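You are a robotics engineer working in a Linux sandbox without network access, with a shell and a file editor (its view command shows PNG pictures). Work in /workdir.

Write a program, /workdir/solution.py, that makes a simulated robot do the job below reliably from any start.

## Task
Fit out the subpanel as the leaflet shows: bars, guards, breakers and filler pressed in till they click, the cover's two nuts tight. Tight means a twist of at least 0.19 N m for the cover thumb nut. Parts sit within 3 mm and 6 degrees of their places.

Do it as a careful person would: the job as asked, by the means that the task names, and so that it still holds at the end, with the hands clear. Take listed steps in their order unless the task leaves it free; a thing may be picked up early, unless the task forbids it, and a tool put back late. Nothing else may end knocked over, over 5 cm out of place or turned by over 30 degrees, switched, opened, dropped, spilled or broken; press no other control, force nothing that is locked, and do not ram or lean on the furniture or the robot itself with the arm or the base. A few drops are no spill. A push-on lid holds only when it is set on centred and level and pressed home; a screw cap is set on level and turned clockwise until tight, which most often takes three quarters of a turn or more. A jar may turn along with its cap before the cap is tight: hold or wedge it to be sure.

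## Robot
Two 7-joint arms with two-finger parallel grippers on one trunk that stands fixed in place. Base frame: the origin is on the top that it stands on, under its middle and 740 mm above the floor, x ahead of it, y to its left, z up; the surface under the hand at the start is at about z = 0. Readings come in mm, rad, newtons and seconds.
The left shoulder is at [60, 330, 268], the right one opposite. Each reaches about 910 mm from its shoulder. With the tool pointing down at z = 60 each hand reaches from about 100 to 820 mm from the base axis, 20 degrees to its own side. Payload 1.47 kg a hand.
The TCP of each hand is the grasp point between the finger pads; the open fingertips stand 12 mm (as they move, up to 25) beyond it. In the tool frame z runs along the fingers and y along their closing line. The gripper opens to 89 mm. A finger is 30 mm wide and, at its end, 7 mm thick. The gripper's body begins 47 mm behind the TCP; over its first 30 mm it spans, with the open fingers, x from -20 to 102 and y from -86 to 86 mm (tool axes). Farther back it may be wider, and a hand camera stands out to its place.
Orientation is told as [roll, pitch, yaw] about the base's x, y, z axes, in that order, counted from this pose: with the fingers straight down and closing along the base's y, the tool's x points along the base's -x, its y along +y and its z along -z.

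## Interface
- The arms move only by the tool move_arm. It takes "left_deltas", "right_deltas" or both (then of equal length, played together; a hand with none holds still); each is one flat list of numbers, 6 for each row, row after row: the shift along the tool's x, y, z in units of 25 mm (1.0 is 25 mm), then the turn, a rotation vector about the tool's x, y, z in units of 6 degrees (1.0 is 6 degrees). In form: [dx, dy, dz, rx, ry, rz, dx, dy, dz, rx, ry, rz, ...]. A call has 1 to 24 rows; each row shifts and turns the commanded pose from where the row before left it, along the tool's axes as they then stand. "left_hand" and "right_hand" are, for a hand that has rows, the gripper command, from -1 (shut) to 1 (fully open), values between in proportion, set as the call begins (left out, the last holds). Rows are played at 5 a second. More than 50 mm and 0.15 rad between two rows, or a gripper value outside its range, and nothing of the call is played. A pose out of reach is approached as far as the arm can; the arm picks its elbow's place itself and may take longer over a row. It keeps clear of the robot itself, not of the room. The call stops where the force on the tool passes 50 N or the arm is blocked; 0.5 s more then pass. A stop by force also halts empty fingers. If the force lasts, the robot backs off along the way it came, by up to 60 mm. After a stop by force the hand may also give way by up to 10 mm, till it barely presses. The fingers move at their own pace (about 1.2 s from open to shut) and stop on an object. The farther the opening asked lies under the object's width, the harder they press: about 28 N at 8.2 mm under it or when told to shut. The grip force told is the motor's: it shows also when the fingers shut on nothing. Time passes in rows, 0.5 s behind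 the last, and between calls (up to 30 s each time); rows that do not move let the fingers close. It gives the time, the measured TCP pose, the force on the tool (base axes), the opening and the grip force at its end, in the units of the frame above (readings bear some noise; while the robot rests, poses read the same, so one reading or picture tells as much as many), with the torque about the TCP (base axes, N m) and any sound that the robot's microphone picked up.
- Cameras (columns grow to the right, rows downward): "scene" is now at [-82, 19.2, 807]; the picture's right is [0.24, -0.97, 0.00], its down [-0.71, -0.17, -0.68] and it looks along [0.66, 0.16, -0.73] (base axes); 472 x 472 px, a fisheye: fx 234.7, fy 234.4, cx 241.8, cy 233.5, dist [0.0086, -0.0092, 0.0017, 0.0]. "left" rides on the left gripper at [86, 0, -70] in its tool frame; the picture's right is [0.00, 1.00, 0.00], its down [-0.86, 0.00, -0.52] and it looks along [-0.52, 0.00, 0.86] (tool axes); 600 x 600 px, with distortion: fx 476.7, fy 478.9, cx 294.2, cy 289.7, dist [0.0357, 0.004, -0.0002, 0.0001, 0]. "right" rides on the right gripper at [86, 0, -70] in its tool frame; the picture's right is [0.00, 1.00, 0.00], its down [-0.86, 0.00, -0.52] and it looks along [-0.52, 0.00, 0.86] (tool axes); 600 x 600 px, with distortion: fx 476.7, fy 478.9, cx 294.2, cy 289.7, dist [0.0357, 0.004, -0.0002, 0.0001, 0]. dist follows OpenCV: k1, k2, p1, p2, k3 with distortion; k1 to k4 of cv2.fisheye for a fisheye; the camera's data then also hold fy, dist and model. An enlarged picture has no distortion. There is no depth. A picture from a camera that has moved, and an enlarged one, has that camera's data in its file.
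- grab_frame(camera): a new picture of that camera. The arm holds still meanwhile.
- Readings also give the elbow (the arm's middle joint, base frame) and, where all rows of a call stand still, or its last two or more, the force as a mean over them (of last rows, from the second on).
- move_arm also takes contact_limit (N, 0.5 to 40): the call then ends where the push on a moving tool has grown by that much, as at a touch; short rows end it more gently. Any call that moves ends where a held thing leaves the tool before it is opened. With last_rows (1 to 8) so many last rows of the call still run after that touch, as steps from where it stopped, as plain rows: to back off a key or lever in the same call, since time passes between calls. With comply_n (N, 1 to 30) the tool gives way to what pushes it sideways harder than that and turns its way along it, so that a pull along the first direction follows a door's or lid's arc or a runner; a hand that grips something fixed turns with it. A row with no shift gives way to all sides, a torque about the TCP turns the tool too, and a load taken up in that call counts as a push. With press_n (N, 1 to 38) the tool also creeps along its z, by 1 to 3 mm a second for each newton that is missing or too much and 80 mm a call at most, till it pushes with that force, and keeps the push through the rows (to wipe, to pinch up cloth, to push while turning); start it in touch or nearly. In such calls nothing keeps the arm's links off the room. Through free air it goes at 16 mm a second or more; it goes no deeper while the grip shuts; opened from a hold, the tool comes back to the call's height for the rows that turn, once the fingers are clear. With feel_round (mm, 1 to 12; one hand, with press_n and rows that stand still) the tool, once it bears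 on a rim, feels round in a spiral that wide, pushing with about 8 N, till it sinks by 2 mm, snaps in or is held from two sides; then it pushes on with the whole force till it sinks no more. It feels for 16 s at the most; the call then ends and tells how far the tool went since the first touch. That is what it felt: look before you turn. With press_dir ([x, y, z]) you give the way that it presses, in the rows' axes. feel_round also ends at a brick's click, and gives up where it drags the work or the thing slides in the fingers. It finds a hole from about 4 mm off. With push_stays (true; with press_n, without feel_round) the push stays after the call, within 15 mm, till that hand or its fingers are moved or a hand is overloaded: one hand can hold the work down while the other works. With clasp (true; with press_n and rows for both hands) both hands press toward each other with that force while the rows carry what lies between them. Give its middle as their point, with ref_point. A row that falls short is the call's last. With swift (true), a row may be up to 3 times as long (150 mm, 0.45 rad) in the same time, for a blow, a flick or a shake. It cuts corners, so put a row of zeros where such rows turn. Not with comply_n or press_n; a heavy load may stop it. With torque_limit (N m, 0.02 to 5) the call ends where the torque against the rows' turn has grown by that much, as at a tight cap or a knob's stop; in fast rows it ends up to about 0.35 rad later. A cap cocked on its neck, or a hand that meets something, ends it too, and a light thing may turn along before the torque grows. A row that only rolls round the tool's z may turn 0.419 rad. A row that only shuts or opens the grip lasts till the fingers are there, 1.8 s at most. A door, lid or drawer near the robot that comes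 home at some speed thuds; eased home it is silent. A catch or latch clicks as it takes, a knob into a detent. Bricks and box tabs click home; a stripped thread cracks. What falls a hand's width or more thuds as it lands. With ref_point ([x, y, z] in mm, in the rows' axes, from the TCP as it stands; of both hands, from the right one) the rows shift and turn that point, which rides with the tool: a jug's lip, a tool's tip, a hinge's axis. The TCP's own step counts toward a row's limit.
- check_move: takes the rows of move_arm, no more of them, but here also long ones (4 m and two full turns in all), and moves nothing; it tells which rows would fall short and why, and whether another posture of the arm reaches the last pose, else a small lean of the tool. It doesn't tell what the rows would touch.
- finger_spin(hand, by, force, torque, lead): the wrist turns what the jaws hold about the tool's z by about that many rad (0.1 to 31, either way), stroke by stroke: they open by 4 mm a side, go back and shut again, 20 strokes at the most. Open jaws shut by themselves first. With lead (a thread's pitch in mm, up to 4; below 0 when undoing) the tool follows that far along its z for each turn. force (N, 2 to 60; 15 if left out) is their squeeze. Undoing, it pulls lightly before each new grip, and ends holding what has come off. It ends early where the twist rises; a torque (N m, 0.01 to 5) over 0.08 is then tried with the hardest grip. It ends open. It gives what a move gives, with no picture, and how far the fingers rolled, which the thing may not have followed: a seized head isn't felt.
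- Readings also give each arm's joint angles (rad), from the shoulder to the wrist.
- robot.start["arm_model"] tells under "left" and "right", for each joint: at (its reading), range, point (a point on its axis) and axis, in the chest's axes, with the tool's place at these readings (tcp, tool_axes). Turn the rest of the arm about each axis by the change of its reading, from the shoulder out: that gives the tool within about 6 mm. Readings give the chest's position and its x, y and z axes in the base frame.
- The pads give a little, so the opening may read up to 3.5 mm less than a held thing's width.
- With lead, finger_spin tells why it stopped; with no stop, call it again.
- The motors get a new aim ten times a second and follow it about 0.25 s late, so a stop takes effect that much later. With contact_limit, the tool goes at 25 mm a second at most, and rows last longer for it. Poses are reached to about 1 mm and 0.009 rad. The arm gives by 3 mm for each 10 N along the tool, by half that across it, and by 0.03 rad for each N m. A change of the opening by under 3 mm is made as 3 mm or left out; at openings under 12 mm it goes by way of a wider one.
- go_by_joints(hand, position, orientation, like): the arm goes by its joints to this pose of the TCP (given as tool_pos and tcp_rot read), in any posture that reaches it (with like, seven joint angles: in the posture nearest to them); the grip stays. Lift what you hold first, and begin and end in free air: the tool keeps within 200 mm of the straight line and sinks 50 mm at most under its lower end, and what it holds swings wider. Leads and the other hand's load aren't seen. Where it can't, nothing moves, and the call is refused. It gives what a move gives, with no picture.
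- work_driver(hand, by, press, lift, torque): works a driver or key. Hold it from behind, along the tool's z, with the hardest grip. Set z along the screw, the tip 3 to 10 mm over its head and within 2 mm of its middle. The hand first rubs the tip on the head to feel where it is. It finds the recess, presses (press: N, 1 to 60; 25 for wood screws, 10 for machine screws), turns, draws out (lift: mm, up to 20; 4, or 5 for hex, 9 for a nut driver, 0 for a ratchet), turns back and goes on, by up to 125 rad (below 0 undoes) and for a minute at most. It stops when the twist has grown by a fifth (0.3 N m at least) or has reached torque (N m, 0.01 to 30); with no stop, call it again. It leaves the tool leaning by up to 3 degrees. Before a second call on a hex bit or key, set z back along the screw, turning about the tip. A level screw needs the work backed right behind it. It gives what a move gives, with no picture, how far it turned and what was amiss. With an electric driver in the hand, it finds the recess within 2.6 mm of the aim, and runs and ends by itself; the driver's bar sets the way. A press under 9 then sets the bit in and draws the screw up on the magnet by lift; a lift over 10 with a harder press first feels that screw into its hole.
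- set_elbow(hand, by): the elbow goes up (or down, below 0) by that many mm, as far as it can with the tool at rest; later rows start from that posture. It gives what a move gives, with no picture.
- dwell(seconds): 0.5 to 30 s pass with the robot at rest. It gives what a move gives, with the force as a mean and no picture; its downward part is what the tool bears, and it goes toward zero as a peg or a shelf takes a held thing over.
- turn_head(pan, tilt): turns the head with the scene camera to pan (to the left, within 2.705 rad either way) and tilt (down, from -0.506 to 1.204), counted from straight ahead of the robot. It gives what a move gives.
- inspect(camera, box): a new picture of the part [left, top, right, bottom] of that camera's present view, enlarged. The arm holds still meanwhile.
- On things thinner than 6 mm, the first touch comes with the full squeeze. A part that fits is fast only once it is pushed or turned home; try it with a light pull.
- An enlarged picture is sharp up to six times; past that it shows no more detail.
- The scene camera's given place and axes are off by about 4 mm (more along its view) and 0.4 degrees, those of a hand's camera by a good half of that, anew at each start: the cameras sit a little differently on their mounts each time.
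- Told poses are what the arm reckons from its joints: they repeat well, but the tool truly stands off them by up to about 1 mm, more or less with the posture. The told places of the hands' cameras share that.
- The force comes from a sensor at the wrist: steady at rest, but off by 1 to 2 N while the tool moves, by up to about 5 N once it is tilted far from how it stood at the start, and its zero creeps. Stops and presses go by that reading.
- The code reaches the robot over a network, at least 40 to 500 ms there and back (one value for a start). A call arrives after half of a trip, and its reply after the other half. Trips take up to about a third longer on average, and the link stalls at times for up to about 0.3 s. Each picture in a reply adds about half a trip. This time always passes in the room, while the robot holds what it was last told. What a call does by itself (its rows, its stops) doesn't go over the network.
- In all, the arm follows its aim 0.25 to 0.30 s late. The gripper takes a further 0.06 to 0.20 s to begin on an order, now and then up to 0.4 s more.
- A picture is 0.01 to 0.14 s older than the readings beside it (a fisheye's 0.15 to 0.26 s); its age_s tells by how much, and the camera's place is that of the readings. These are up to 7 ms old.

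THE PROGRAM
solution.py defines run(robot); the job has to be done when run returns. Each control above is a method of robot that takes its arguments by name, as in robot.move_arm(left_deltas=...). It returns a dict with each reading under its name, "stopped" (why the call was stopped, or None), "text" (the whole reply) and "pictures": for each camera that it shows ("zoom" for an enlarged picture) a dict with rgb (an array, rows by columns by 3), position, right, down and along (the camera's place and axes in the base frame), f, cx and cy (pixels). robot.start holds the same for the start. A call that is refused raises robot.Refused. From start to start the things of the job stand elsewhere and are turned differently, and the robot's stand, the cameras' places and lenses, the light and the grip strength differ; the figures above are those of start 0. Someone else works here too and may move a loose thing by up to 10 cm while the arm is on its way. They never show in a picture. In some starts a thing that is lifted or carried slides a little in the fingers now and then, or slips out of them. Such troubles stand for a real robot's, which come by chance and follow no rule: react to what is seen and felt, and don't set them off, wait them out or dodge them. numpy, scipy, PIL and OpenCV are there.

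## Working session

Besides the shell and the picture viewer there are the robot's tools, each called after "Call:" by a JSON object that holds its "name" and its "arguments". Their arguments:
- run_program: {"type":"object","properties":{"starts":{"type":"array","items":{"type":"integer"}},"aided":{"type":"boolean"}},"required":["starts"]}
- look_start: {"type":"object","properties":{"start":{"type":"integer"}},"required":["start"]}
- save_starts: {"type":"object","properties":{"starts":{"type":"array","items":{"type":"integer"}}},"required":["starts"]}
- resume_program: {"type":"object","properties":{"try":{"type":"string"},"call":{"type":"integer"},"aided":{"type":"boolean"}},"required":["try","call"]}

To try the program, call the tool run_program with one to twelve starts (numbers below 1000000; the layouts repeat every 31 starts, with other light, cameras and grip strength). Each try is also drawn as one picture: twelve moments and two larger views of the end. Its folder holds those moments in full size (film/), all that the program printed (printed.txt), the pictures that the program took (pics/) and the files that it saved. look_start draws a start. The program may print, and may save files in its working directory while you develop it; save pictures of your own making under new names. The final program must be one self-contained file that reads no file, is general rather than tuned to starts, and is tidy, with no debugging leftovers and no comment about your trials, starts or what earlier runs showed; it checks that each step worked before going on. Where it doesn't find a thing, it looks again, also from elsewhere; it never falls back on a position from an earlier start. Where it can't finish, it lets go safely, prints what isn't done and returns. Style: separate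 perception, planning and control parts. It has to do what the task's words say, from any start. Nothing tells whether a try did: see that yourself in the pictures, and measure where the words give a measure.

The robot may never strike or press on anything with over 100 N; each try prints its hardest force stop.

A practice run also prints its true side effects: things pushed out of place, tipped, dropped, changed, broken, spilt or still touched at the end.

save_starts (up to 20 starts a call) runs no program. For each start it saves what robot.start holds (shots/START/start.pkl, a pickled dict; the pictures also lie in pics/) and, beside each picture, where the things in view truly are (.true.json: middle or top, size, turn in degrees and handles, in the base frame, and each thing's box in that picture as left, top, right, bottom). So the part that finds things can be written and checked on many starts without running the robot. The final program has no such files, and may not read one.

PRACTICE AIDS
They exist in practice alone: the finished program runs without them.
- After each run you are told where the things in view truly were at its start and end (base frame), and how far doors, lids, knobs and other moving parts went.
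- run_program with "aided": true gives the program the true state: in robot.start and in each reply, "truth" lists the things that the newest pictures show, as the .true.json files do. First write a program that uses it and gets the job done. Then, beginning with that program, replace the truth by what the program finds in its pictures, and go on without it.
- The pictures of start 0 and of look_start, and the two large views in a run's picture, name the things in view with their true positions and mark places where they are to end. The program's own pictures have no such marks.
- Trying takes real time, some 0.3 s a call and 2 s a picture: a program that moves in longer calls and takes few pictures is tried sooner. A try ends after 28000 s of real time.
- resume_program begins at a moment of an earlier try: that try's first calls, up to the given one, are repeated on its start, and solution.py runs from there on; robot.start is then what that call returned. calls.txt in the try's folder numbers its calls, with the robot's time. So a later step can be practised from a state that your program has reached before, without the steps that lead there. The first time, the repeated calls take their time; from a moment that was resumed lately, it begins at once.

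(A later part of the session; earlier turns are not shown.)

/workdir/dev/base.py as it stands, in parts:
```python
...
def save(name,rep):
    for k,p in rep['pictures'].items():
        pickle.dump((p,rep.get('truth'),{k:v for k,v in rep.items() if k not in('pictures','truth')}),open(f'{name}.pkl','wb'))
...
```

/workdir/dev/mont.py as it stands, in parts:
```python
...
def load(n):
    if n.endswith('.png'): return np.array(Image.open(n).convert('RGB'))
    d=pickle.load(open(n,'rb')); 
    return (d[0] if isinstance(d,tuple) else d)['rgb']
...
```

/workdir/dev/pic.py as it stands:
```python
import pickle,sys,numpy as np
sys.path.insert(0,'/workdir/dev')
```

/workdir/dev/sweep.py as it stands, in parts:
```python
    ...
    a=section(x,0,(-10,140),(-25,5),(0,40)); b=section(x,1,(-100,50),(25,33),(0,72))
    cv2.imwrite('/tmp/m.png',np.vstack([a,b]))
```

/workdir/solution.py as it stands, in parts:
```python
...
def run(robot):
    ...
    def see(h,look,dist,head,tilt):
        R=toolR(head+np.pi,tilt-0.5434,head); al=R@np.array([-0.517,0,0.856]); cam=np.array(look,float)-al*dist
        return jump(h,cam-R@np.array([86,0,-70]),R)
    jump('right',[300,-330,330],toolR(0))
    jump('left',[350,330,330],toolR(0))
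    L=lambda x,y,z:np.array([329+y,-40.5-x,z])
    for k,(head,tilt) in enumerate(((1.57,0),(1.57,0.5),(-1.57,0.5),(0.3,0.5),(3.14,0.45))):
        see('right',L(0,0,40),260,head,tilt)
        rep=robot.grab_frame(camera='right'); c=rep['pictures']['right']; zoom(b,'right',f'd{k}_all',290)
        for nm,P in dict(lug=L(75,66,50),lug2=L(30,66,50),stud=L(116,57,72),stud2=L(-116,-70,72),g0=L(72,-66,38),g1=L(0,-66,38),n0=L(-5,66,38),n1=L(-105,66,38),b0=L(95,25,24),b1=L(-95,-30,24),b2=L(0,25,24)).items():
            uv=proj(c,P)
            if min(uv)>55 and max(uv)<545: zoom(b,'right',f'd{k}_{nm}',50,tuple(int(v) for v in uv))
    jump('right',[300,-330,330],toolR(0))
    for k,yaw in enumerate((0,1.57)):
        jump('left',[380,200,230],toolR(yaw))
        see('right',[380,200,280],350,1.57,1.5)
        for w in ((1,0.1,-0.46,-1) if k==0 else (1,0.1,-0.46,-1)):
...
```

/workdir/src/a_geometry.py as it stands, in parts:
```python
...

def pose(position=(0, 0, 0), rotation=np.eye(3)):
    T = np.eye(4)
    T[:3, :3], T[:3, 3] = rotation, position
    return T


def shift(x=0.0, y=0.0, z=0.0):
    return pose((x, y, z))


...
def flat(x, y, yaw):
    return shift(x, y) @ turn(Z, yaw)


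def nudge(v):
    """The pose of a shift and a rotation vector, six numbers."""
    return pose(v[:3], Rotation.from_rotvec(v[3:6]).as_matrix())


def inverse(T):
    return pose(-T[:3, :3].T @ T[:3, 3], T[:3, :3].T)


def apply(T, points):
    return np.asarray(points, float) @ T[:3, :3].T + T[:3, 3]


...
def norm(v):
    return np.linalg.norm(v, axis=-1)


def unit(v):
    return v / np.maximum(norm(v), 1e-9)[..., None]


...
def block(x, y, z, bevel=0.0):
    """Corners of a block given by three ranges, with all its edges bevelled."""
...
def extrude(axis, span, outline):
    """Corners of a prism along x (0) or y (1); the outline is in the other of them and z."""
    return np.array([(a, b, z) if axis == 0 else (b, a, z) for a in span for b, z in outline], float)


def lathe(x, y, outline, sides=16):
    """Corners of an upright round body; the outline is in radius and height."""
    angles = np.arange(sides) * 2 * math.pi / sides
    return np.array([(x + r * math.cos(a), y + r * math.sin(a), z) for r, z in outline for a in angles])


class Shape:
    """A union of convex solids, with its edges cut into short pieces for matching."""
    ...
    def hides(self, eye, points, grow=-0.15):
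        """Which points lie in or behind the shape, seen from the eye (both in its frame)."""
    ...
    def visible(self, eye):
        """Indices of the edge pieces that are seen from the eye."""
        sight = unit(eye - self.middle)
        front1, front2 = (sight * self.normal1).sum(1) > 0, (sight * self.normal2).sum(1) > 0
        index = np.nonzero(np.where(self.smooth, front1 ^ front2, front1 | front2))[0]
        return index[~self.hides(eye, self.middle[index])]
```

```bash
cd /workdir; cat > src/c_matching.py <<'E'

# =============================================================================
# Perception, part 1: pictures, and matching shapes to their edges
# =============================================================================


class View:
    """An undistorted picture, with the camera's pose as the robot tells it."""

    def __init__(self, picture, camera="", blockers=()):
        self.camera, self.rgb, self.f = camera, np.asarray(picture["rgb"]), picture["f"]
        self.centre = np.array([picture["cx"], picture["cy"]])
        self.size = len(self.rgb[0]), len(self.rgb)
        axes = np.array([picture["right"], picture["down"], picture["along"]]).T
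        self.told = pose(picture["position"], Rotation.from_matrix(axes).as_matrix())
        self.pose = self.told
        self.blockers = list(blockers)  # (shape, pose) of known things that may hide others
        self.tone = cv2.GaussianBlur(np.sqrt(self.rgb.astype(np.float32) / 255), (0, 0), 0.7)

    def pixels(self, points):
        """Pixels of points in the camera's frame."""
        return points[..., :2] / np.maximum(points[..., 2:], 1.0) * self.f + self.centre

    def project(self, points):
        return self.pixels(apply(inverse(self.pose), points))

    def ground(self, pixels, height=0.0):
        """Where the rays of these pixels meet a level plane."""
        rays = (np.asarray(pixels, float) - self.centre) / self.f
        rays = np.concatenate([rays, np.ones_like(rays[..., :1])], -1) @ self.pose[:3, :3].T
        return self.pose[:3, 3] + rays * (height - self.pose[2, 3]) / np.minimum(rays[..., 2:], -0.02)

    def inside(self, pixels, margin=2):
        return ((pixels > margin) & (pixels < np.subtract(self.size, 1 + margin))).all(-1)

    def blocked(self, points, grow=1.0):
        hidden = np.zeros(len(points), bool)
        for shape, T in self.blockers:
            back = inverse(T)
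            hidden |= shape.hides(apply(back, self.pose[:3, 3]), apply(back, points), grow)
        return hidden

    def sample(self, pixels, image=None):
        image = self.tone if image is None else image
        rows = pixels.reshape(len(pixels), -1, 2).astype(np.float32)
        values = cv2.remap(image, rows, None, cv2.INTER_LINEAR, borderMode=cv2.BORDER_REPLICATE)
        return values.reshape(pixels.shape[:-1] + image.shape[2:])


class Edges:
    """The picture's edges that run beside the visible edge pieces of a shape."""

    def __init__(self, view, shape, T, reach):
        """T is the shape's pose in the camera's frame; reach is how far to look, in mm."""
        index = shape.visible(inverse(T)[:3, 3])
        middle, half = apply(T, shape.middle[index]), shape.half[index] @ T[:3, :3].T
        at = view.pixels(middle)
        run = view.pixels(middle + 0.8 * half) - at
        keep = view.inside(at, 4) & (middle[:, 2] > 30) & (norm(run) > 1.0)
        keep[keep] = ~view.blocked(apply(view.pose, middle[keep]))
        self.view, self.index, self.points = view, index[keep], shape.middle[index[keep]]
        self.at, self.across = at[keep], unit(run[keep])[:, ::-1] * (1, -1)
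        self.pixel = middle[keep, 2] / view.f  # mm for each pixel
        self.weight = np.minimum(1, norm(run[keep]) * self.pixel / 2.5)
        self.offset, self.strength = np.zeros((2, len(self.at), 1))
        if len(self.at):
            self._find_peaks(run[keep], reach)

    def _find_peaks(self, run, reach):
        count = int(np.clip(2 * reach / np.median(self.pixel), 8, 160))
        steps = np.arange(-count - 2, count + 3) / 2
        along = np.linspace(-1, 1, 7)[:, None] * run[:, None, None]
        profile = self.view.sample(self.at[:, None, None] + steps[:, None, None] * self.across[:, None, None] + along)
        profile = profile.mean(2)
        slope = norm(profile[:, 2:] - profile[:, :-2])
        before, here, after = slope[:, :-2], slope[:, 1:-1], slope[:, 2:]
        peak = (here > before) & (here >= after)
        offset = steps[2:-2] + 0.25 * (after - before) / np.maximum(2 * here - before - after, 1e-6)
        strength = np.where(peak, here ** 2 / (here ** 2 + 0.015 ** 2), 0) * (0.75 + 0.25 * here / (here + 0.05))
        best = np.argsort(-strength, axis=1)[:, :4 + count // 8]
        self.offset = np.take_along_axis(np.where(peak, offset, 0), best, 1) * self.pixel[:, None]
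        self.strength = np.take_along_axis(strength, best, 1)

    def moved(self, T):
        """How far each piece moves across itself, in mm, if the shape has this pose instead."""
        return ((self.view.pixels(apply(T, self.points)) - self.at) * self.across).sum(1) * self.pixel

    def likeness(self, moved, blur):
        """For pieces moved by so much: how well they lie on each of the edges found."""
        width = np.hypot(blur, 0.55 * self.pixel).reshape((-1,) + (1,) * moved.ndim)
        spread = (len(self.at),) + (1,) * (moved.ndim - 1) + (self.offset.shape[1],)
        gap = (moved[..., None] - self.offset.reshape(spread)) / width
        return self.strength.reshape(spread) * np.exp(-0.5 * gap ** 2)


class Match:
    """Finds the numbers x for which shapes lie best on the edges of pictures.

    Each term is (view, shape, place); place(x) is the shape's pose in that view's camera.
    """

    def __init__(self, terms, spread, start=None):
        self.terms, self.spread = terms, np.asarray(spread, float)
        self.x = np.zeros(len(spread)) if start is None else np.array(start, float)
        self.support = self.seen = 0.0
        self.doubt = self.spread.copy()

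    def _measure(self, reach):
        self.edges = [Edges(view, shape, place(self.x), reach) for view, shape, place in self.terms]
        steps = np.diag(self.spread * 1e-3)
        self.slopes = [np.stack([e.moved(place(self.x + step)) * 1e3 for step in steps], 1)
                       for e, (_, _, place) in zip(self.edges, self.terms)]
        return sum(len(e.at) for e in self.edges) >= 4

    def search(self, reach, tries=1500):
        """Look for the best fit among all that move the edges by up to about reach mm."""
        if not self._measure(reach):
            return self
        rng = np.random.default_rng(0)
        slopes = np.vstack(self.slopes)
        values, axes = np.linalg.eigh(slopes.T @ slopes / len(slopes))
        scale = np.sqrt(np.maximum(values, 1e-9))
        grid = np.linspace(-reach, reach, 161)
        rows = np.arange(len(slopes))[:, None]
        best, width = np.zeros((1, len(self.x))), reach / 2.5
        while width > 0.15:
            table = np.vstack([e.weight[:, None] * e.likeness(np.tile(grid, (len(e.at), 1)), 0.15 + width / 4).max(2)
                               for e in self.edges])
            table[:, (0, -1)] = 0
            jitter = rng.standard_normal((tries, len(self.x))) * np.minimum(1, width / scale)
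            trials = np.vstack([best, best[np.arange(tries) % len(best)] + jitter @ axes.T])
            cells = np.clip(np.rint((slopes @ trials.T / reach + 1) * 80), 0, 160).astype(int)
            score = table[rows, cells].mean(0) - 0.002 * ((trials + self.x / self.spread) ** 2).sum(1)
            best, width = trials[np.argsort(-score)[:40]], width * 0.6
        self.x = self.x + best[0] * self.spread
        return self

    def refine(self, blurs=(0.5, 0.3, 0.15)):
        """Settle on the nearest edges; support then tells what share of the pieces lie on one."""
        for blur in blurs:
            if not self._measure(4 * blur + 1):
                self.support = self.seen = 0.0
                return self
            step = np.zeros(len(self.x))
            for _ in range(6):
                normal, pull = np.eye(len(step)), -self.x / self.spread
                for e, slopes in zip(self.edges, self.slopes):
                    like = e.likeness(slopes @ step, blur)
                    like *= (e.weight / (like.sum(1) + 0.1) / (0.3 ** 2 + e.pixel ** 2))[:, None]
                    normal += slopes.T @ (slopes * like.sum(1)[:, None])
                    pull = pull + slopes.T @ (like * e.offset).sum(1)
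                step = np.linalg.solve(normal, pull)
            self.x = self.x + step * self.spread
        self.doubt = np.sqrt(np.diag(np.linalg.inv(normal))) * self.spread
        self.fits = [e.likeness(slopes @ step, 0.3).max(1, initial=0) for e, slopes in zip(self.edges, self.slopes)]
        self.seen = sum(e.weight.sum() for e in self.edges)
        self.support = sum(e.weight @ fit for e, fit in zip(self.edges, self.fits)) / self.seen
        return self

E
cat > dev/lib.py <<'E'
import glob,pickle,sys,os,time
sys.path.insert(0,'/workdir/dev')
def load_src(g,upto='z'):
    for f in sorted(glob.glob('/workdir/src/*.py')):
        if os.path.basename(f)[0]<=upto: exec(compile(open(f).read(),f,'exec'),g)
load_src(globals(),os.environ.get('UPTO','z'))
np.set_printoptions(precision=2,suppress=True,linewidth=200)
def pk(path): return pickle.load(open(path,'rb'))[0]
def overlay(view,items,scale=1,gamma=0.7,crop=None,img=None):
    """items: (shape, shape->camera pose[,colour])"""
    im=(255*(view.rgb/255.)**gamma).astype('uint8') if img is None else img
    im=cv2.resize(im,None,fx=scale,fy=scale,interpolation=cv2.INTER_CUBIC)
    for it in items:
        sh,T=it[:2]; col=it[2] if len(it)>2 else (0,255,255)
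        i=sh.visible(inverse(T)[:3,3])
        i=i[~view.blocked(apply(view.pose@T,sh.middle[i]))]
        a=(view.pixels(apply(T,sh.middle[i]-0.55*sh.half[i]))+.5)*scale-.5; b=(view.pixels(apply(T,sh.middle[i]+0.55*sh.half[i]))+.5)*scale-.5
        for p,q in zip(a,b):
            if max(abs(p).max(),abs(q).max())<2e4: cv2.line(im,tuple((p*16).astype(int)),tuple((q*16).astype(int)),col,1,cv2.LINE_AA,4)
    if crop is not None:
        x0,y0,x1,y1=[int(max(0,v*scale)) for v in crop]; im=im[y0:y1,x0:x1]
    return im
def sheet(ims,out='/tmp/m.png',cols=3,size=None):
    from PIL import Image
    size=size or max(max(i.shape[:2]) for i in ims)
    W=Image.new('RGB',(size*min(cols,len(ims)),size*((len(ims)+cols-1)//cols)))
    for k,a in enumerate(ims):
        if a.size==0: continue
        im=Image.fromarray(np.ascontiguousarray(a)); s=size/max(im.size)
        if abs(s-1)>1e-3: im=im.resize((max(1,int(im.size[0]*s)),max(1,int(im.size[1]*s))),Image.LANCZOS)
        W.paste(im,(size*(k%cols),size*(k//cols)))
    W.save(out)
def text(im,s,y=12):
    im=np.ascontiguousarray(im); cv2.putText(im,s,(3,y),0,0.42,(0,0,0),3); cv2.putText(im,s,(3,y),0,0.42,(255,255,0),1); return im
def edge_offsets(match,shape,names=None,minn=3):
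    """per model edge, the 3d displacement which the pictures ask for"""
    rows={}
    for e,(view,sh,place) in zip(match.edges,match.terms):
        if sh is not shape or not len(e.at): continue
        T=place(match.x); J=np.stack([(e.moved(T@pose(a*0.01))-e.moved(T))*100 for a in np.eye(3)],1)
        like=e.likeness(e.moved(T),0.5); k=like.argmax(1)
        for i in range(len(k)):
            if like[i,k[i]]>0.1: rows.setdefault(int(sh.edge[e.index[i],0]),[]).append((J[i],e.offset[i,k[i]]-e.moved(T)[i],1/(0.1+e.pixel[i])))
    for n,r in sorted(rows.items()):
        if len(r)<minn: continue
        J=np.array([a[0] for a in r]);o=np.array([a[1] for a in r]);w=np.array([a[2] for a in r])
        ww=w.copy()
        for _ in range(8):
            d=np.linalg.solve((J*ww[:,None]**2).T@J+np.eye(3)*1.0,(J*ww[:,None]**2).T@o); ww=w/np.sqrt(1+((J@d-o)/0.15)**2)
        m=shape.edge[:,0]==n; mid=shape.middle[m].mean(0); ax=np.abs(shape.half[m][0]).argmax()
        print('xyz'[ax],'mid',mid,'len %.0f'%(2*norm(shape.half[m]).sum()),'n',len(r),'d',d,'rms %.2f'%np.median(np.abs(J@d-o)))
E
cat > /tmp/t1.py <<'E'
import sys; sys.path.insert(0,'/workdir/dev')
from lib import *
from scipy.optimize import least_squares
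D='/workdir/runs/011_start3/'
V={n:View(pk(D+n+'.pkl')) for n in [os.path.basename(f)[:-4] for f in glob.glob(D+'d?_*.pkl')]}
def walls(H=66): return Shape([block((-135,135),(s*92,s*95),(0,H)) for s in(-1,1)]+[block((s*132,s*135),(-92,92),(0,H)) for s in(-1,1)]+[block((-132,132),(-92,92),(0,3))])
W=walls()
B0=flat(329,-40.5,-90*DEG)
terms=[]
def place(v): return lambda x: inverse(v.told@nudge(x[:6]))@B0@flat(*x[6:9])@shift(z=x[9])
for k in range(5): v=V[f'd{k}_all']; terms.append((v,W,place(v)))
m=Match(terms,[2,2,2,.005,.005,.005,3,3,.01,1]).search(8,4000).search(3).refine()
print(m.x*[1,1,1,1e3,1e3,1e3,1,1,1e3,1],m.support,m.doubt)
edge_offsets(m,W)
np.save('/tmp/x011.npy',m.x)
def tri(*obs):
    A=np.zeros((3,3));b=np.zeros(3);L=[]
    for n,uv in obs:
        v=V[n]; T=inverse(place(v)(m.x)); uv=(np.array(uv)%350+.5)*600/350-.5
        d=unit(T[:3,:3]@np.append((uv-v.centre)/v.f,1)); M=np.eye(3)-np.outer(d,d); A+=M;b+=M@T[:3,3];L.append((M,T[:3,3]))
    p=np.linalg.solve(A,b); return p,np.round([norm(M@(p-o)) for M,o in L],2)
print('lug centre',tri(('d0_lug',(161,168)),('d1_lug',(509,178)),('d2_lug',(876,192)),('d3_lug',(1215,194)),('d4_lug',(182,527))))
print('lug corner',tri(('d0_lug',(128,134)),('d1_lug',(473,141)),('d2_lug',(903,214))))
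print('lug corner',tri(('d0_lug',(196,203)),('d1_lug',(554,216)),('d2_lug',(847,170))))
print('lug chamfer',tri(('d0_lug',(213,206)),('d1_lug',(574,203)),('d2_lug',(831,164))))
print('ped corner',tri(('d0_lug',(255,266)),('d2_lug',(802,90))))
print('ped corner',tri(('d0_lug',(255,127)),('d1_lug',(610,70))))
print('stab top',tri(('d0_b2',(1050-125,700-294)),('d1_b2',(1272,545))),tri(('d0_b0',(224,152)),('d1_b0',(586,162)),('d3_b0',(1210,146))),tri(('d0_b0',(224,239)),('d1_b0',(588,266)),('d3_b0',(1298,172))))
print('bay corner',tri(('d0_b0',(66,84)),('d1_b0',(383,81)),('d3_b0',(1122,261))))
print('bay end wall',tri(('d0_b0',(96,103)),('d1_b0',(421,108))),tri(('d0_b0',(96,86)),('d1_b0',(421,83))))
print('g outer',tri(('d0_g0',(942,500)),('d1_g0',(1307,508))),tri(('d0_g0',(807,500)),('d1_g0',(1150,508))))
print('g floor',tri(('d0_g0',(827,529)),('d1_g0',(1170,531))),tri(('d0_g0',(915,529)),('d1_g0',(1270,531))))
sheet([overlay(t[0],[(W,t[2](m.x))]) for t in terms[:4]],cols=2)
E
python3 /tmp/t1.py
```

```text
[ 1.1  -0.06 -3.77 -1.28  0.07  2.83  0.03 -0.01 -3.14  1.39] 0.5136669085091193 [0.27 0.16 0.14 0.   0.   0.   0.03 0.02 0.   0.15]
x mid [  0. -95.   0.] len 270 n 27 d [0.   0.29 0.03] rms 0.40
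x mid [ -0. -95.  66.] len 270 n 156 d [ 0.   -0.08  0.8 ] rms 0.11
z mid [135. -95.  33.] len 66 n 9 d [-0.07  0.28 -0.  ] rms 0.11
x mid [ -0. -92.  66.] len 270 n 159 d [ 0.    0.28 -0.23] rms 0.06
y mid [135.  -93.5  66. ] len 3 n 3 d [0.47 0.   0.21] rms 0.51
z mid [-135.   95.   33.] len 66 n 4 d [-0.04  0.31  0.  ] rms 0.10
x mid [-0. 92. 66.] len 270 n 157 d [ 0.   -0.07 -0.33] rms 0.09
x mid [ 0. 95.  0.] len 270 n 22 d [ 0.    1.02 -0.07] rms 0.07
x mid [-0. 95. 66.] len 270 n 152 d [-0.    0.36  0.7 ] rms 0.27
z mid [135.  95.  33.] len 66 n 5 d [0.03 0.23 0.  ] rms 0.03
y mid [-135.    0.   66.] len 184 n 51 d [-0.75 -0.    0.34] rms 0.05
z mid [-132.  -92.   33.] len 66 n 27 d [-0.09 -0.22  0.  ] rms 0.19
y mid [-132.    0.    0.] len 184 n 23 d [-0.16  0.    0.  ] rms 0.04
y mid [-132.    0.   66.] len 184 n 92 d [ 0.03  0.   -0.08] rms 0.07
z mid [-132.   92.   33.] len 66 n 35 d [0.05 0.23 0.  ] rms 0.05
z mid [132. -92.  33.] len 66 n 27 d [-0.04 -0.13  0.  ] rms 0.07
y mid [132.   0.   0.] len 184 n 23 d [ 0.19 -0.    0.  ] rms 0.07
y mid [132.   0.  66.] len 184 n 104 d [-0.07 -0.01 -0.05] rms 0.13
z mid [132.  92.  33.] len 66 n 33 d [ 0.09  0.39 -0.  ] rms 0.17
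x mid [133.5 -92.   66. ] len 3 n 3 d [-0.   -0.24 -0.07] rms 0.08
y mid [135.   0.  66.] len 184 n 65 d [ 0.29 -0.    0.66] rms 0.30
y mid [-132.    0.    3.] len 184 n 105 d [-0.08 -0.   -0.1 ] rms 0.14
x mid [  0. -92.   3.] len 264 n 121 d [ 0.   -0.11 -0.54] rms 0.20
x mid [ 0. 92.  3.] len 264 n 114 d [-0.   -0.48  0.16] rms 0.14
y mid [132.   0.   3.] len 184 n 111 d [ 0.08 -0.   -0.08] rms 0.29
lug centre (array([75.51, 66.66, 52.95]), array([0.3 , 0.07, 0.16, 0.31, 0.51]))
lug corner (array([80.19, 71.23, 53.19]), array([0.09, 0.79, 0.71]))
lug corner (array([70.45, 61.35, 52.89]), array([0.37, 0.23, 0.21]))
lug chamfer (array([71.23, 59.32, 50.16]), array([0.81, 0.44, 0.48]))
ped corner (array([63.76, 55.12, 40.27]), array([0.02, 0.02]))
ped corner (array([86.32, 55.69, 37.86]), array([0.02, 0.02]))
stab top (array([17.24, 13.53, 62.61]), array([0.14, 0.14])) (array([96.98, 15.84, 28.8 ]), array([0.2 , 1.1 , 0.95])) (array([83.04, 16.07, 28.47]), array([0.48, 1.42, 1.28]))
bay corner (array([107.65,  41.77,  29.02]), array([0.08, 0.17, 0.22]))
bay end wall (array([104.54,  36.84,  29.28]), array([0.02, 0.02])) (array([107.54,  36.82,  28.7 ]), array([0.1, 0.1]))
g outer (array([ 75.35, -77.35,  40.34]), array([0.02, 0.02])) (array([ 75.28, -56.12,  40.3 ]), array([0.01, 0.01]))
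g floor (array([ 71.53, -59.93,  37.38]), array([0., 0.])) (array([ 71.57, -73.83,  37.38]), array([0.08, 0.08]))
```

```bash
cd /workdir; cat > /tmp/t2.py <<'E'
import sys; sys.path.insert(0,'/workdir/dev')
from lib import *
V={}
for r,pat in(('011','d?_*.pkl'),('006','box?_?.pkl')):
    for f in glob.glob(f'/workdir/runs/{r}_start3/'+pat): V[os.path.basename(f)[:-4]]=View(pk(f))
def tray(x,y,hx,hy,floor,top,wall,lead,deep):
    out=[]
    for s in(-1,1):
        o=lambda c,h:[(c+s*h,floor),(c+s*(h+wall),floor),(c+s*(h+wall),top),(c+s*(h+lead),top),(c+s*h,top-deep)]
        out+=[extrude(0,(x-hx,x+hx),o(y,hy)),extrude(1,(y-hy-wall,y+hy+wall),o(x,hx))]
    return out
def mk(H=67,lugtop=54,ped=39):
    P={}
    P['walls']=[block((-135,135),(s*92,s*95),(0,H)) for s in(-1,1)]+[block((s*132,s*135),(-92,92),(0,H)) for s in(-1,1)]+[block((-132,132),(-92,92),(0,3))]
    P['bay']=tray(0,0,102.1,36.5,18,30,5,2,4)
    P['ribs']=[extrude(1,(-36.5,36.5),[(k*25.4-2.4,18),(k*25.4+2.4,18),(k*25.4,22)]) for k in range(-2,4)]
    P['stabs']=[extrude(0,((k-3.5)*25.4-7,(k-3.5)*25.4+7),[(14.5,18),(17.5,18),(17.5,26),(16,29),(14.5,26)]) for k in range(8)]
    P['g']=tray(35,-66,36.5,7,38,42,3.5,2,2)
    P['n']=tray(-55,66,50.5,7,38,42,3.5,2,2)
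    P['lug']=[np.vstack([block((x-7,x+7),(59,73),(ped,lugtop-3)),block((x-5,x+5),(61,71),(ped,lugtop))]) for x in(30,75)]
    P['ped']=[block((x-12,x+12),(54,78),(3,ped),1) for x in(30,75)]
    P['post']=[lathe(x,y,[(7,3),(7,H)]) for x,y in((116,57),(-116,-70))]+[lathe(x,y,[(3,H),(3,81),(2,82)]) for x,y in((116,57),(-116,-70))]
    return P
P=mk(); S=Shape(sum(P.values(),[]))
B0=flat(329,-40.5,-90*DEG)
def place(v): return lambda x: inverse(v.told@nudge(x[:6]))@B0@flat(*x[6:9])@shift(z=x[9])
terms=[(v,S,place(v)) for n,v in V.items()]
x0=np.load('/tmp/x011.npy'); x0[9]=0
if __name__=='__main__':
    t=time.time()
    m=Match([t for t in terms if t[0].f<600],[2,2,2,.005,.005,.005,3,3,.01,.01],x0).search(3).refine()
    m=Match(terms,[2,2,2,.005,.005,.005,3,3,.01,.01],m.x).refine()
    print(time.time()-t,m.x*[1,1,1,1e3,1e3,1e3,1,1,1e3,1],m.support,m.doubt)
    np.save('/tmp/x011b.npy',m.x)
    ns=['d0_lug','d1_lug','d2_lug','d4_lug','d1_stud','d1_stud2','d0_g0','d1_g0','d3_g0','d4_g0','d1_n0','d2_n1','d0_b0','d1_b0','d3_b0','d4_b0']
    sheet([overlay(V[n],[(S,place(V[n])(m.x))]) for n in ns],cols=4,size=420)
E
python3 /tmp/t2.py
```

```text
6.946545839309692 [-0.02 -0.28 -1.37 -1.03  3.73 -5.64  0.08  0.11  6.13  0.  ] 0.5272123463580575 [0.04 0.04 0.02 0.   0.   0.   0.01 0.01 0.   0.01]
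```

View /tmp/m.png

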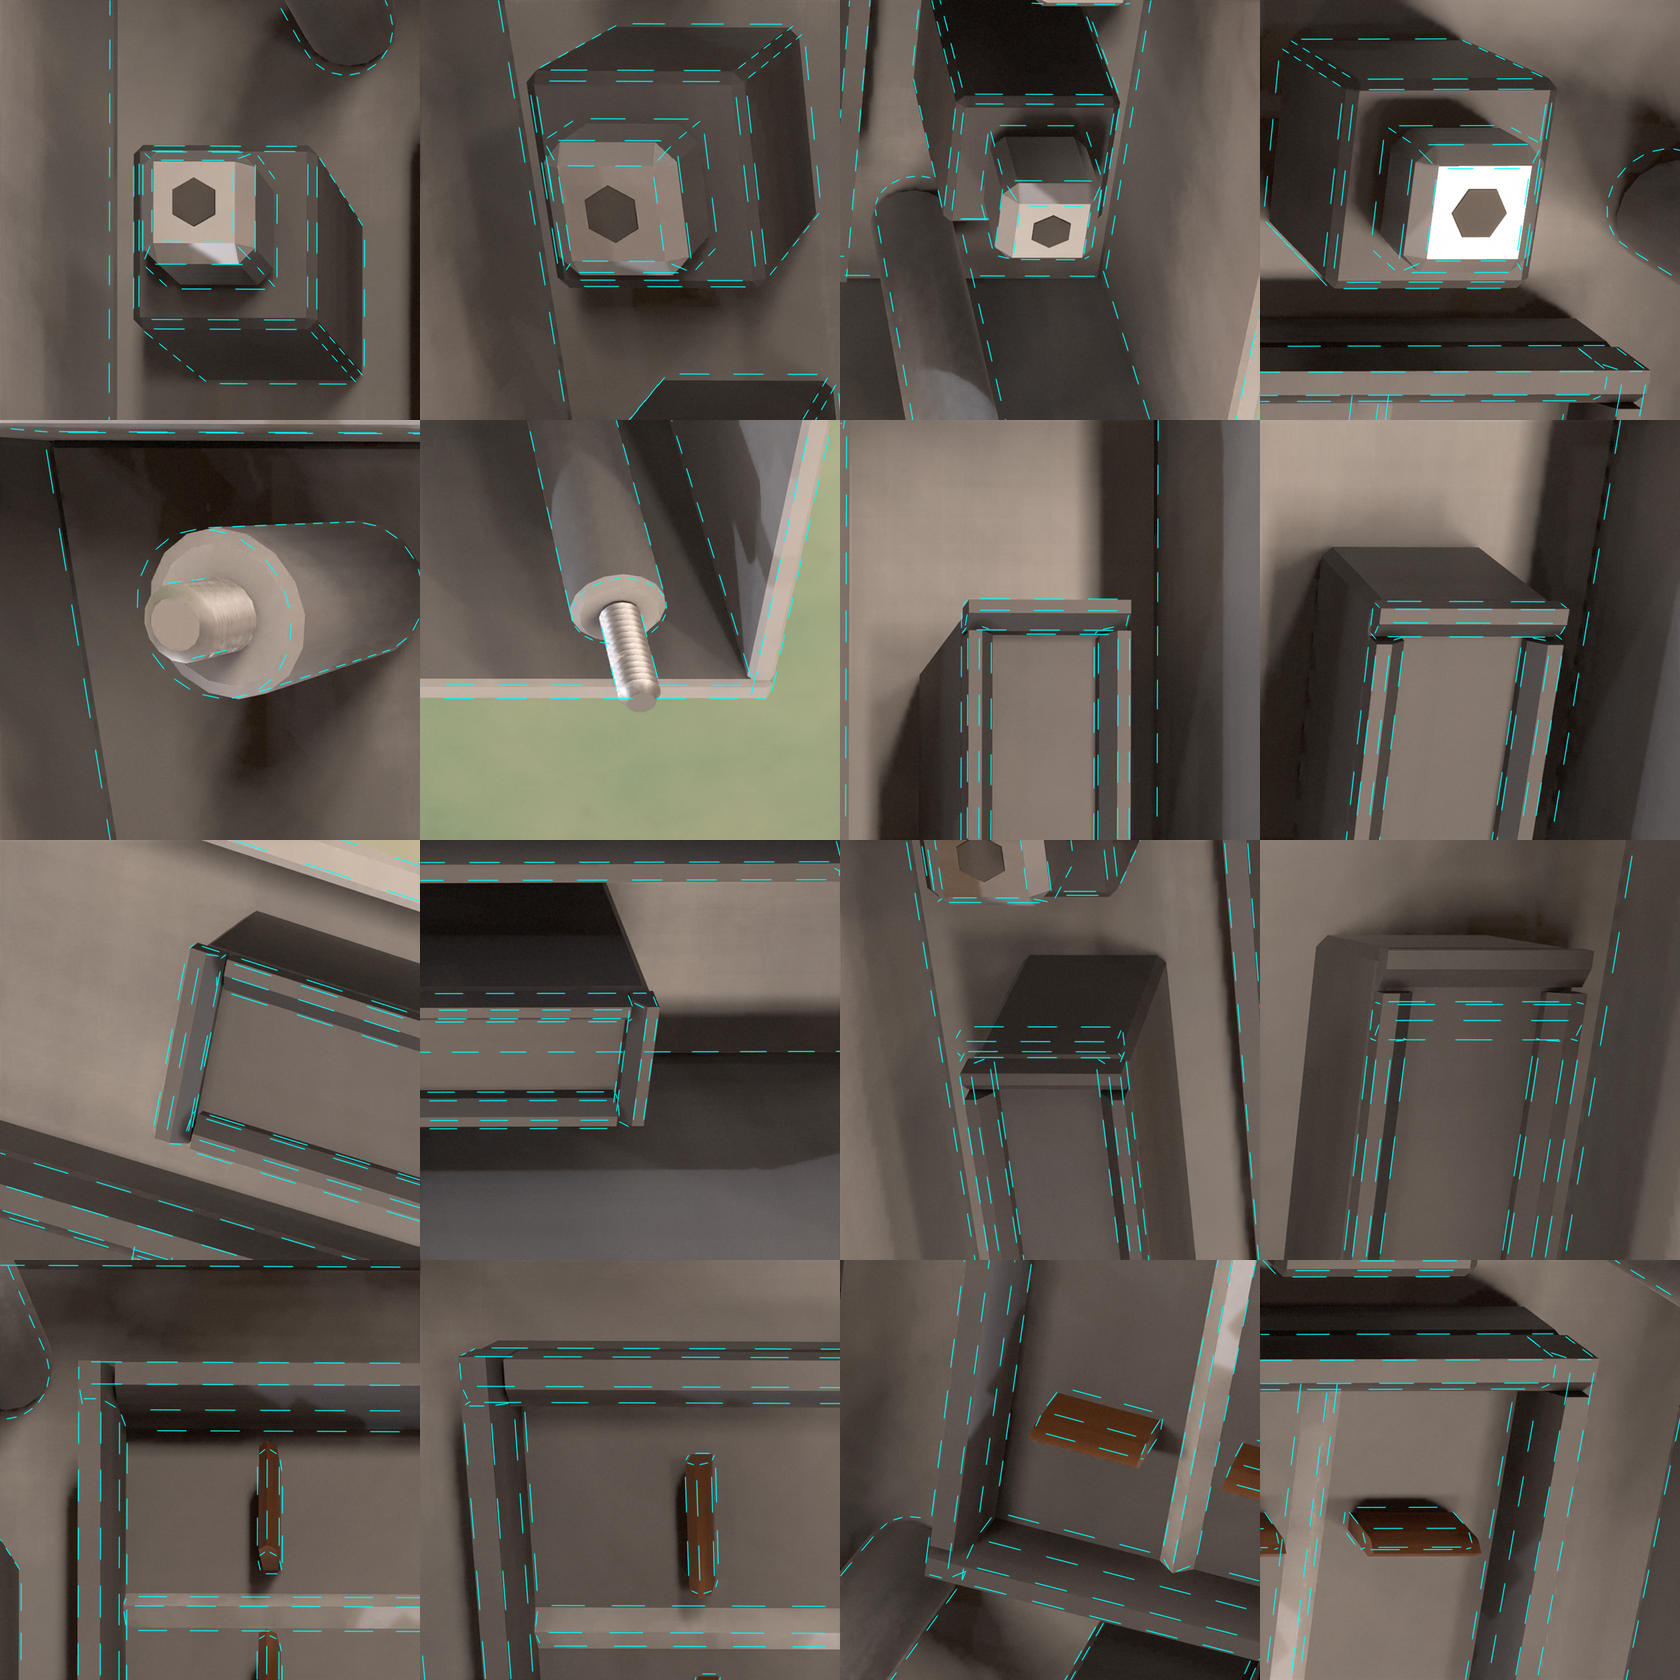

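```bash
cd /workdir; cat > dev/dimfit.py <<'E'
from lib import *
from scipy.spatial import cKDTree
def dimfit(make,dims,groups,poses,free,spread,blurs=(0.8,0.5,0.3,0.2,0.15,0.1),dsig=1.0,fixed=(),tie=None):
    """groups: list of lists of views; poses: shape->camera per group; free: 6 spreads per group"""
    names=[k for k in dims if k not in fixed]; d0=dict(dims); dims=dict(dims); poses=list(poses); G=len(groups); nd=len(names); acc=np.zeros((G,6))
    for blur in blurs:
        S=make(dims); tree=None; D=[]
        for k in names:
            S2=make(dict(dims,**{k:dims[k]+0.01})); j=cKDTree(S2.middle).query(S.middle)[1]; dd=(S2.middle[j]-S.middle)*100; dd[norm(dd)>10]=0; D.append(dd)
        D=np.array(D); E=[]
        for g,vs in enumerate(groups):
            for v in vs:
                T=poses[g]; e=Edges(v,S,T,4*blur+1)
                if not len(e.at): continue
                J3=np.stack([e.moved(T@pose(a*0.01))*100 for a in np.eye(3)],1)
                J=np.zeros((len(e.at),nd+6*G)); J[:,:nd]=np.einsum('knc,nc->nk',D[:,e.index],J3)
                for i,a in enumerate(np.eye(6)*1e-4): J[:,nd+6*g+i]=e.moved(T@nudge(a))*1e4
                E.append((e,J))
        pr=np.concatenate([np.full(nd,dsig),np.tile(free,G)]); cur=np.concatenate([[dims[k]-d0[k] for k in names],acc.ravel()])
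        step=np.zeros(len(pr))
        for _ in range(10):
            N=np.diag(1/pr**2); b=-cur/pr**2
            for e,J in E:
                like=e.likeness(J@step,blur); like*=(e.weight/(like.sum(1)+0.1)/(0.1**2+e.pixel**2)*0.1)[:,None]
                N+=J.T@(J*like.sum(1)[:,None]); b=b+J.T@(like*e.offset).sum(1)
            step=np.linalg.solve(N,b)
        for i,k in enumerate(names): dims[k]+=step[i]
        for g in range(G): poses[g]=poses[g]@nudge(step[nd+6*g:nd+6*g+6]); acc[g]+=step[nd+6*g:nd+6*g+6]
        sup=sum(e.weight@e.likeness(J@step,0.15).max(1) for e,J in E)/sum(e.weight.sum() for e,J in E)
    sd=np.sqrt(np.diag(np.linalg.inv(N)))
    print('support %.2f'%sup,' '.join(f'{k}={dims[k]:.2f}({sd[i]:.2f})' for i,k in enumerate(names)))
    return dims,poses,acc
E
cat > /tmp/t3.py <<'E'
import sys; sys.path.insert(0,'/workdir/dev'); sys.path.insert(0,'/tmp')
from dimfit import *
from t2 import V,place,tray
from types import SimpleNamespace as NS
def make(d):
    d=NS(**d); P=[]
    P+=[block((-d.X,d.X),(s*d.yi,s*d.Y),(0,d.H),d.bev) for s in(-1,1)]+[block((s*d.xi,s*d.X),(-d.yi,d.yi),(0,d.H),d.bev) for s in(-1,1)]+[block((-d.xi,d.xi),(-d.yi,d.yi),(0,d.fl))]
    P+=tray(0,0,d.bx,d.by,d.bf,d.bt,d.bw,d.bl,d.bd)+[block((-d.bx-d.bw,d.bx+d.bw),(-d.by-d.bw,d.by+d.bw),(d.fl,d.bf),1)]
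    P+=[extrude(1,(-d.by,d.by),[(k*d.p-d.rw,d.bf),(k*d.p+d.rw,d.bf),(k*d.p,d.rt)]) for k in range(-2,4)]
    P+=[extrude(0,((k-3.5)*d.p-d.sw,(k-3.5)*d.p+d.sw),[(d.sy-d.st,d.bf),(d.sy+d.st,d.bf),(d.sy+d.st,d.ss),(d.sy,d.sh),(d.sy-d.st,d.ss)]) for k in range(8)]
    for x,y,h in((d.gx,d.gy,d.gh),(d.nx,d.ny,d.nh)):
        P+=tray(x,y,h,d.hy,d.hf,d.ht,d.hw,d.hl,d.hd)+[block((x-h-d.hw,x+h+d.hw),(y-d.hy-d.hw,y+d.hy+d.hw),(d.fl,d.hf),1)]
    for x in(d.l1,d.l2):
        P+=[np.vstack([block((x-d.lw,x+d.lw),(d.ly-d.lw+d.lc,d.ly+d.lw-d.lc),(d.ped,d.ls)),block((x-d.lw+d.lc,x+d.lw-d.lc),(d.ly-d.lw,d.ly+d.lw),(d.ped,d.ls)),block((x-d.lt,x+d.lt),(d.ly-d.lt,d.ly+d.lt),(d.ped,d.lh))]),block((x-d.pw,x+d.pw),(d.ly-d.pw,d.ly+d.pw),(d.fl,d.ped),1)]
    for x,y in((d.s1x,d.s1y),(d.s2x,d.s2y)):
        P+=[lathe(x,y,[(d.pr,d.fl),(d.pr,d.ph)]),lathe(x,y,[(d.sr,d.ph),(d.sr,d.sth-1),(d.sr-1,d.sth)])]
    return Shape(P,7.93)
dims=dict(X=135.2,Y=95.2,xi=132,yi=92,H=67,bev=0.5,fl=3,bx=102.1,by=36.5,bf=18,bt=30,bw=5,bl=2,bd=4,p=25.4,rw=2.4,rt=22,sw=7,sy=16,st=1.5,ss=26,sh=29,gx=35,gy=-66,gh=36.5,nx=-60,ny=66,nh=50.5,hy=7,hf=38,ht=42,hw=3.5,hl=2,hd=2.5,l1=30,l2=75,ly=66,lw=7,lc=1.7,lt=5,ls=51,lh=54,ped=39,pw=12,s1x=116,s1y=57,s2x=-116,s2y=-70,pr=7,ph=67,sr=3,sth=83)
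keys=sorted({n.split('_')[0] for n in V}); groups=[[v for n,v in V.items() if n.split('_')[0]==k] for k in keys]
x=np.load('/tmp/x011b.npy'); poses=[place(g[0])(x) for g in groups]
dims,poses,acc=dimfit(make,dims,groups,poses,[.7,.7,.7,.003,.003,.003],fixed=('p',),blurs=(.6,.4,.3,.2,.15,.1,.1))
print(acc*[1,1,1,1e3,1e3,1e3])
S=make(dims); pickle.dump((dims,dict(zip(keys,poses))),open('/workdir/data/boxdims.pkl','wb'))
ns=['d0_lug','d1_lug','d2_lug','d4_lug','d1_stud','d1_stud2','d0_g0','d1_g0','d3_g0','d4_g0','d1_n0','d2_n1','d0_b0','d1_b0','d3_b0','d4_b0']
sheet([overlay(V[n],[(S,poses[keys.index(n.split('_')[0])])]) for n in ns],cols=4,size=420)
E
time python3 /tmp/t3.py
```

```text
Traceback (most recent call last):
  File "/tmp/t3.py", line 21, in <module>
    dims,poses,acc=dimfit(make,dims,groups,poses,[.7,.7,.7,.003,.003,.003],fixed=('p',),blurs=(.6,.4,.3,.2,.15,.1,.1))
                   ~~~~~~^^^^^^^^^^^^^^^^^^^^^^^^^^^^^^^^^^^^^^^^^^^^^^^^^^^^^^^^^^^^^^^^^^^^^^^^^^^^^^^^^^^^^^^^^^^^^
TypeError: dimfit() missing 1 required positional argument: 'spread'

real	0m0.951s
user	0m0.844s
sys	0m0.296s
```

View /tmp/m.png

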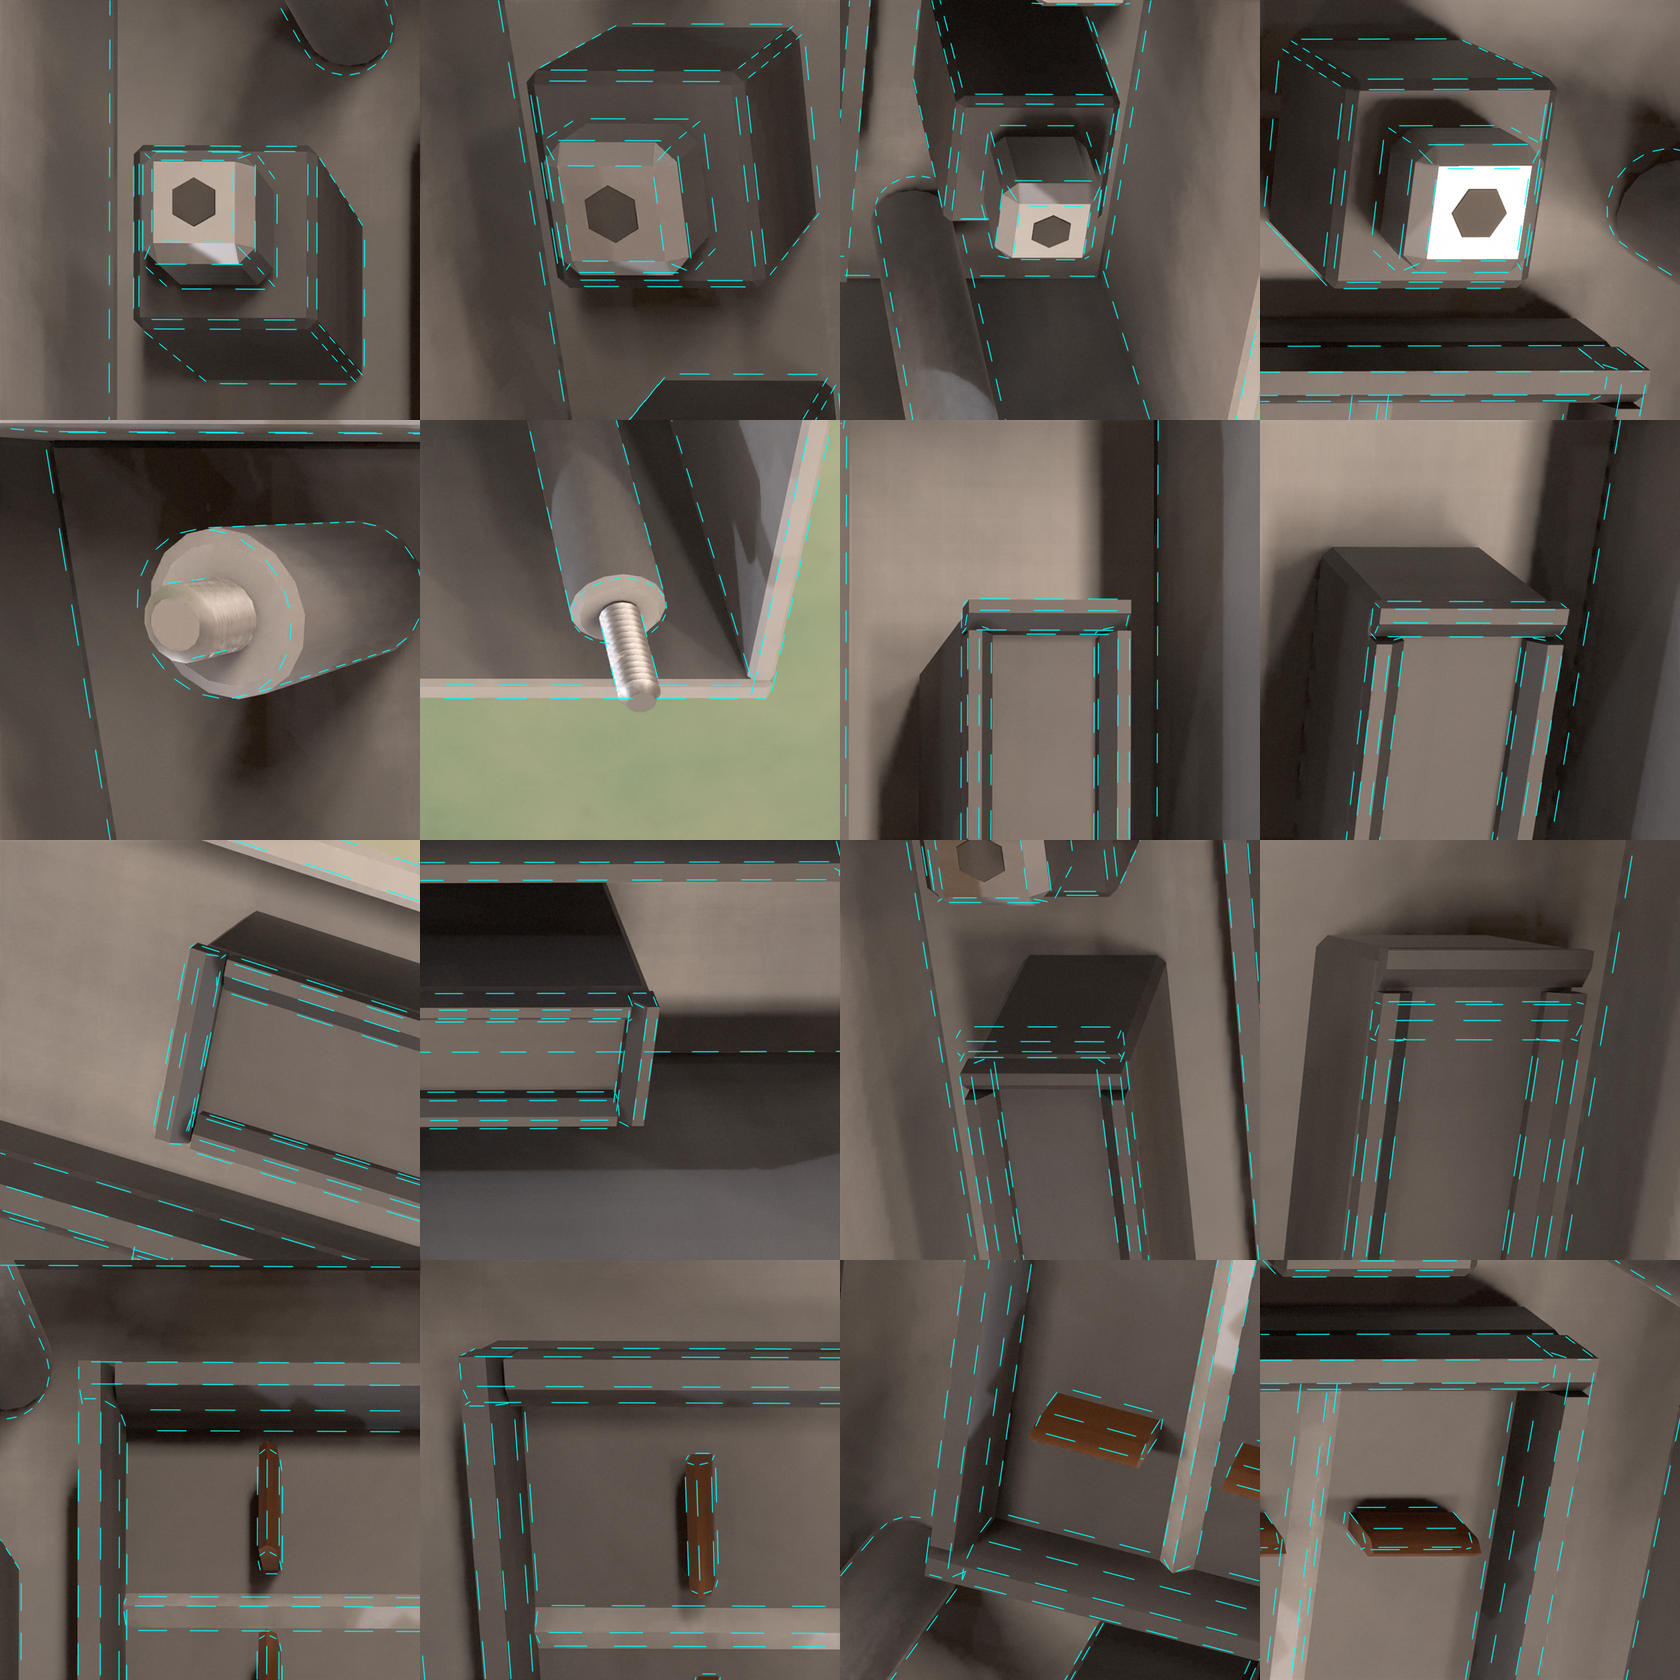

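```bash
cd /workdir; sed -i 's/poses,free,spread,blurs/poses,free,blurs/' dev/dimfit.py; sed -i "s/^ns=.*/ns=['d0_lug','d1_lug','d1_stud','d1_stud2','d0_g0','d1_n0','d2_n1','d0_b0','d3_b0']/; s/cols=4,size=420/cols=3,size=400/" /tmp/t3.py; time python3 /tmp/t3.py
```

```text
support 0.65 X=135.15(0.11) Y=95.11(0.09) xi=130.91(0.08) yi=90.94(0.06) H=66.52(0.20) bev=0.07(0.06) fl=4.59(0.21) bx=101.87(0.05) by=36.65(0.03) bf=19.26(0.19) bt=30.22(0.20) bw=5.02(0.03) bl=1.93(0.04) bd=2.81(0.13) rw=2.44(0.02) rt=21.72(0.21) sw=6.99(0.06) sy=16.04(0.04) st=1.24(0.04) ss=28.24(0.38) sh=31.28(0.27) gx=35.00(0.04) gy=-66.03(0.04) gh=36.50(0.04) nx=-60.05(0.05) ny=66.03(0.04) nh=50.48(0.04) hy=6.99(0.02) hf=37.19(0.20) ht=41.27(0.19) hw=3.51(0.03) hl=1.79(0.04) hd=2.09(0.09) l1=29.99(0.04) l2=75.02(0.05) ly=66.03(0.04) lw=7.05(0.04) lc=2.03(0.09) lt=5.04(0.05) ls=51.22(0.22) lh=53.34(0.22) ped=39.12(0.20) pw=11.92(0.02) s1x=116.06(0.09) s1y=56.06(0.08) s2x=-116.05(0.12) s2y=-70.03(0.09) pr=7.04(0.04) ph=66.06(0.25) sr=3.02(0.10) sth=83.00(1.00)
[[-0.05  0.12  0.14 -1.27  0.03  0.13]
 [-0.08 -0.31 -0.14 -1.81 -2.86 -0.32]
 [ 0.4   0.04 -0.04  0.87 -1.93 -0.78]
 [-0.29 -0.15  0.01 -3.48 -0.72 -0.93]
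 [ 0.05 -0.16  0.56 -2.17 -0.21 -0.01]
 [-0.02 -0.19  0.47 -1.3  -1.58 -0.13]
 [ 0.07  0.05  0.38  1.17 -1.17 -0.84]
 [-0.04 -0.22  0.56 -3.59  0.39 -0.8 ]
 [-0.1  -0.16  0.06 -1.52 -3.39 -0.28]
 [ 0.12  0.15  0.48  0.41  2.26 -0.16]]
real	0m43.061s
user	0m44.604s
sys	0m0.448s
```

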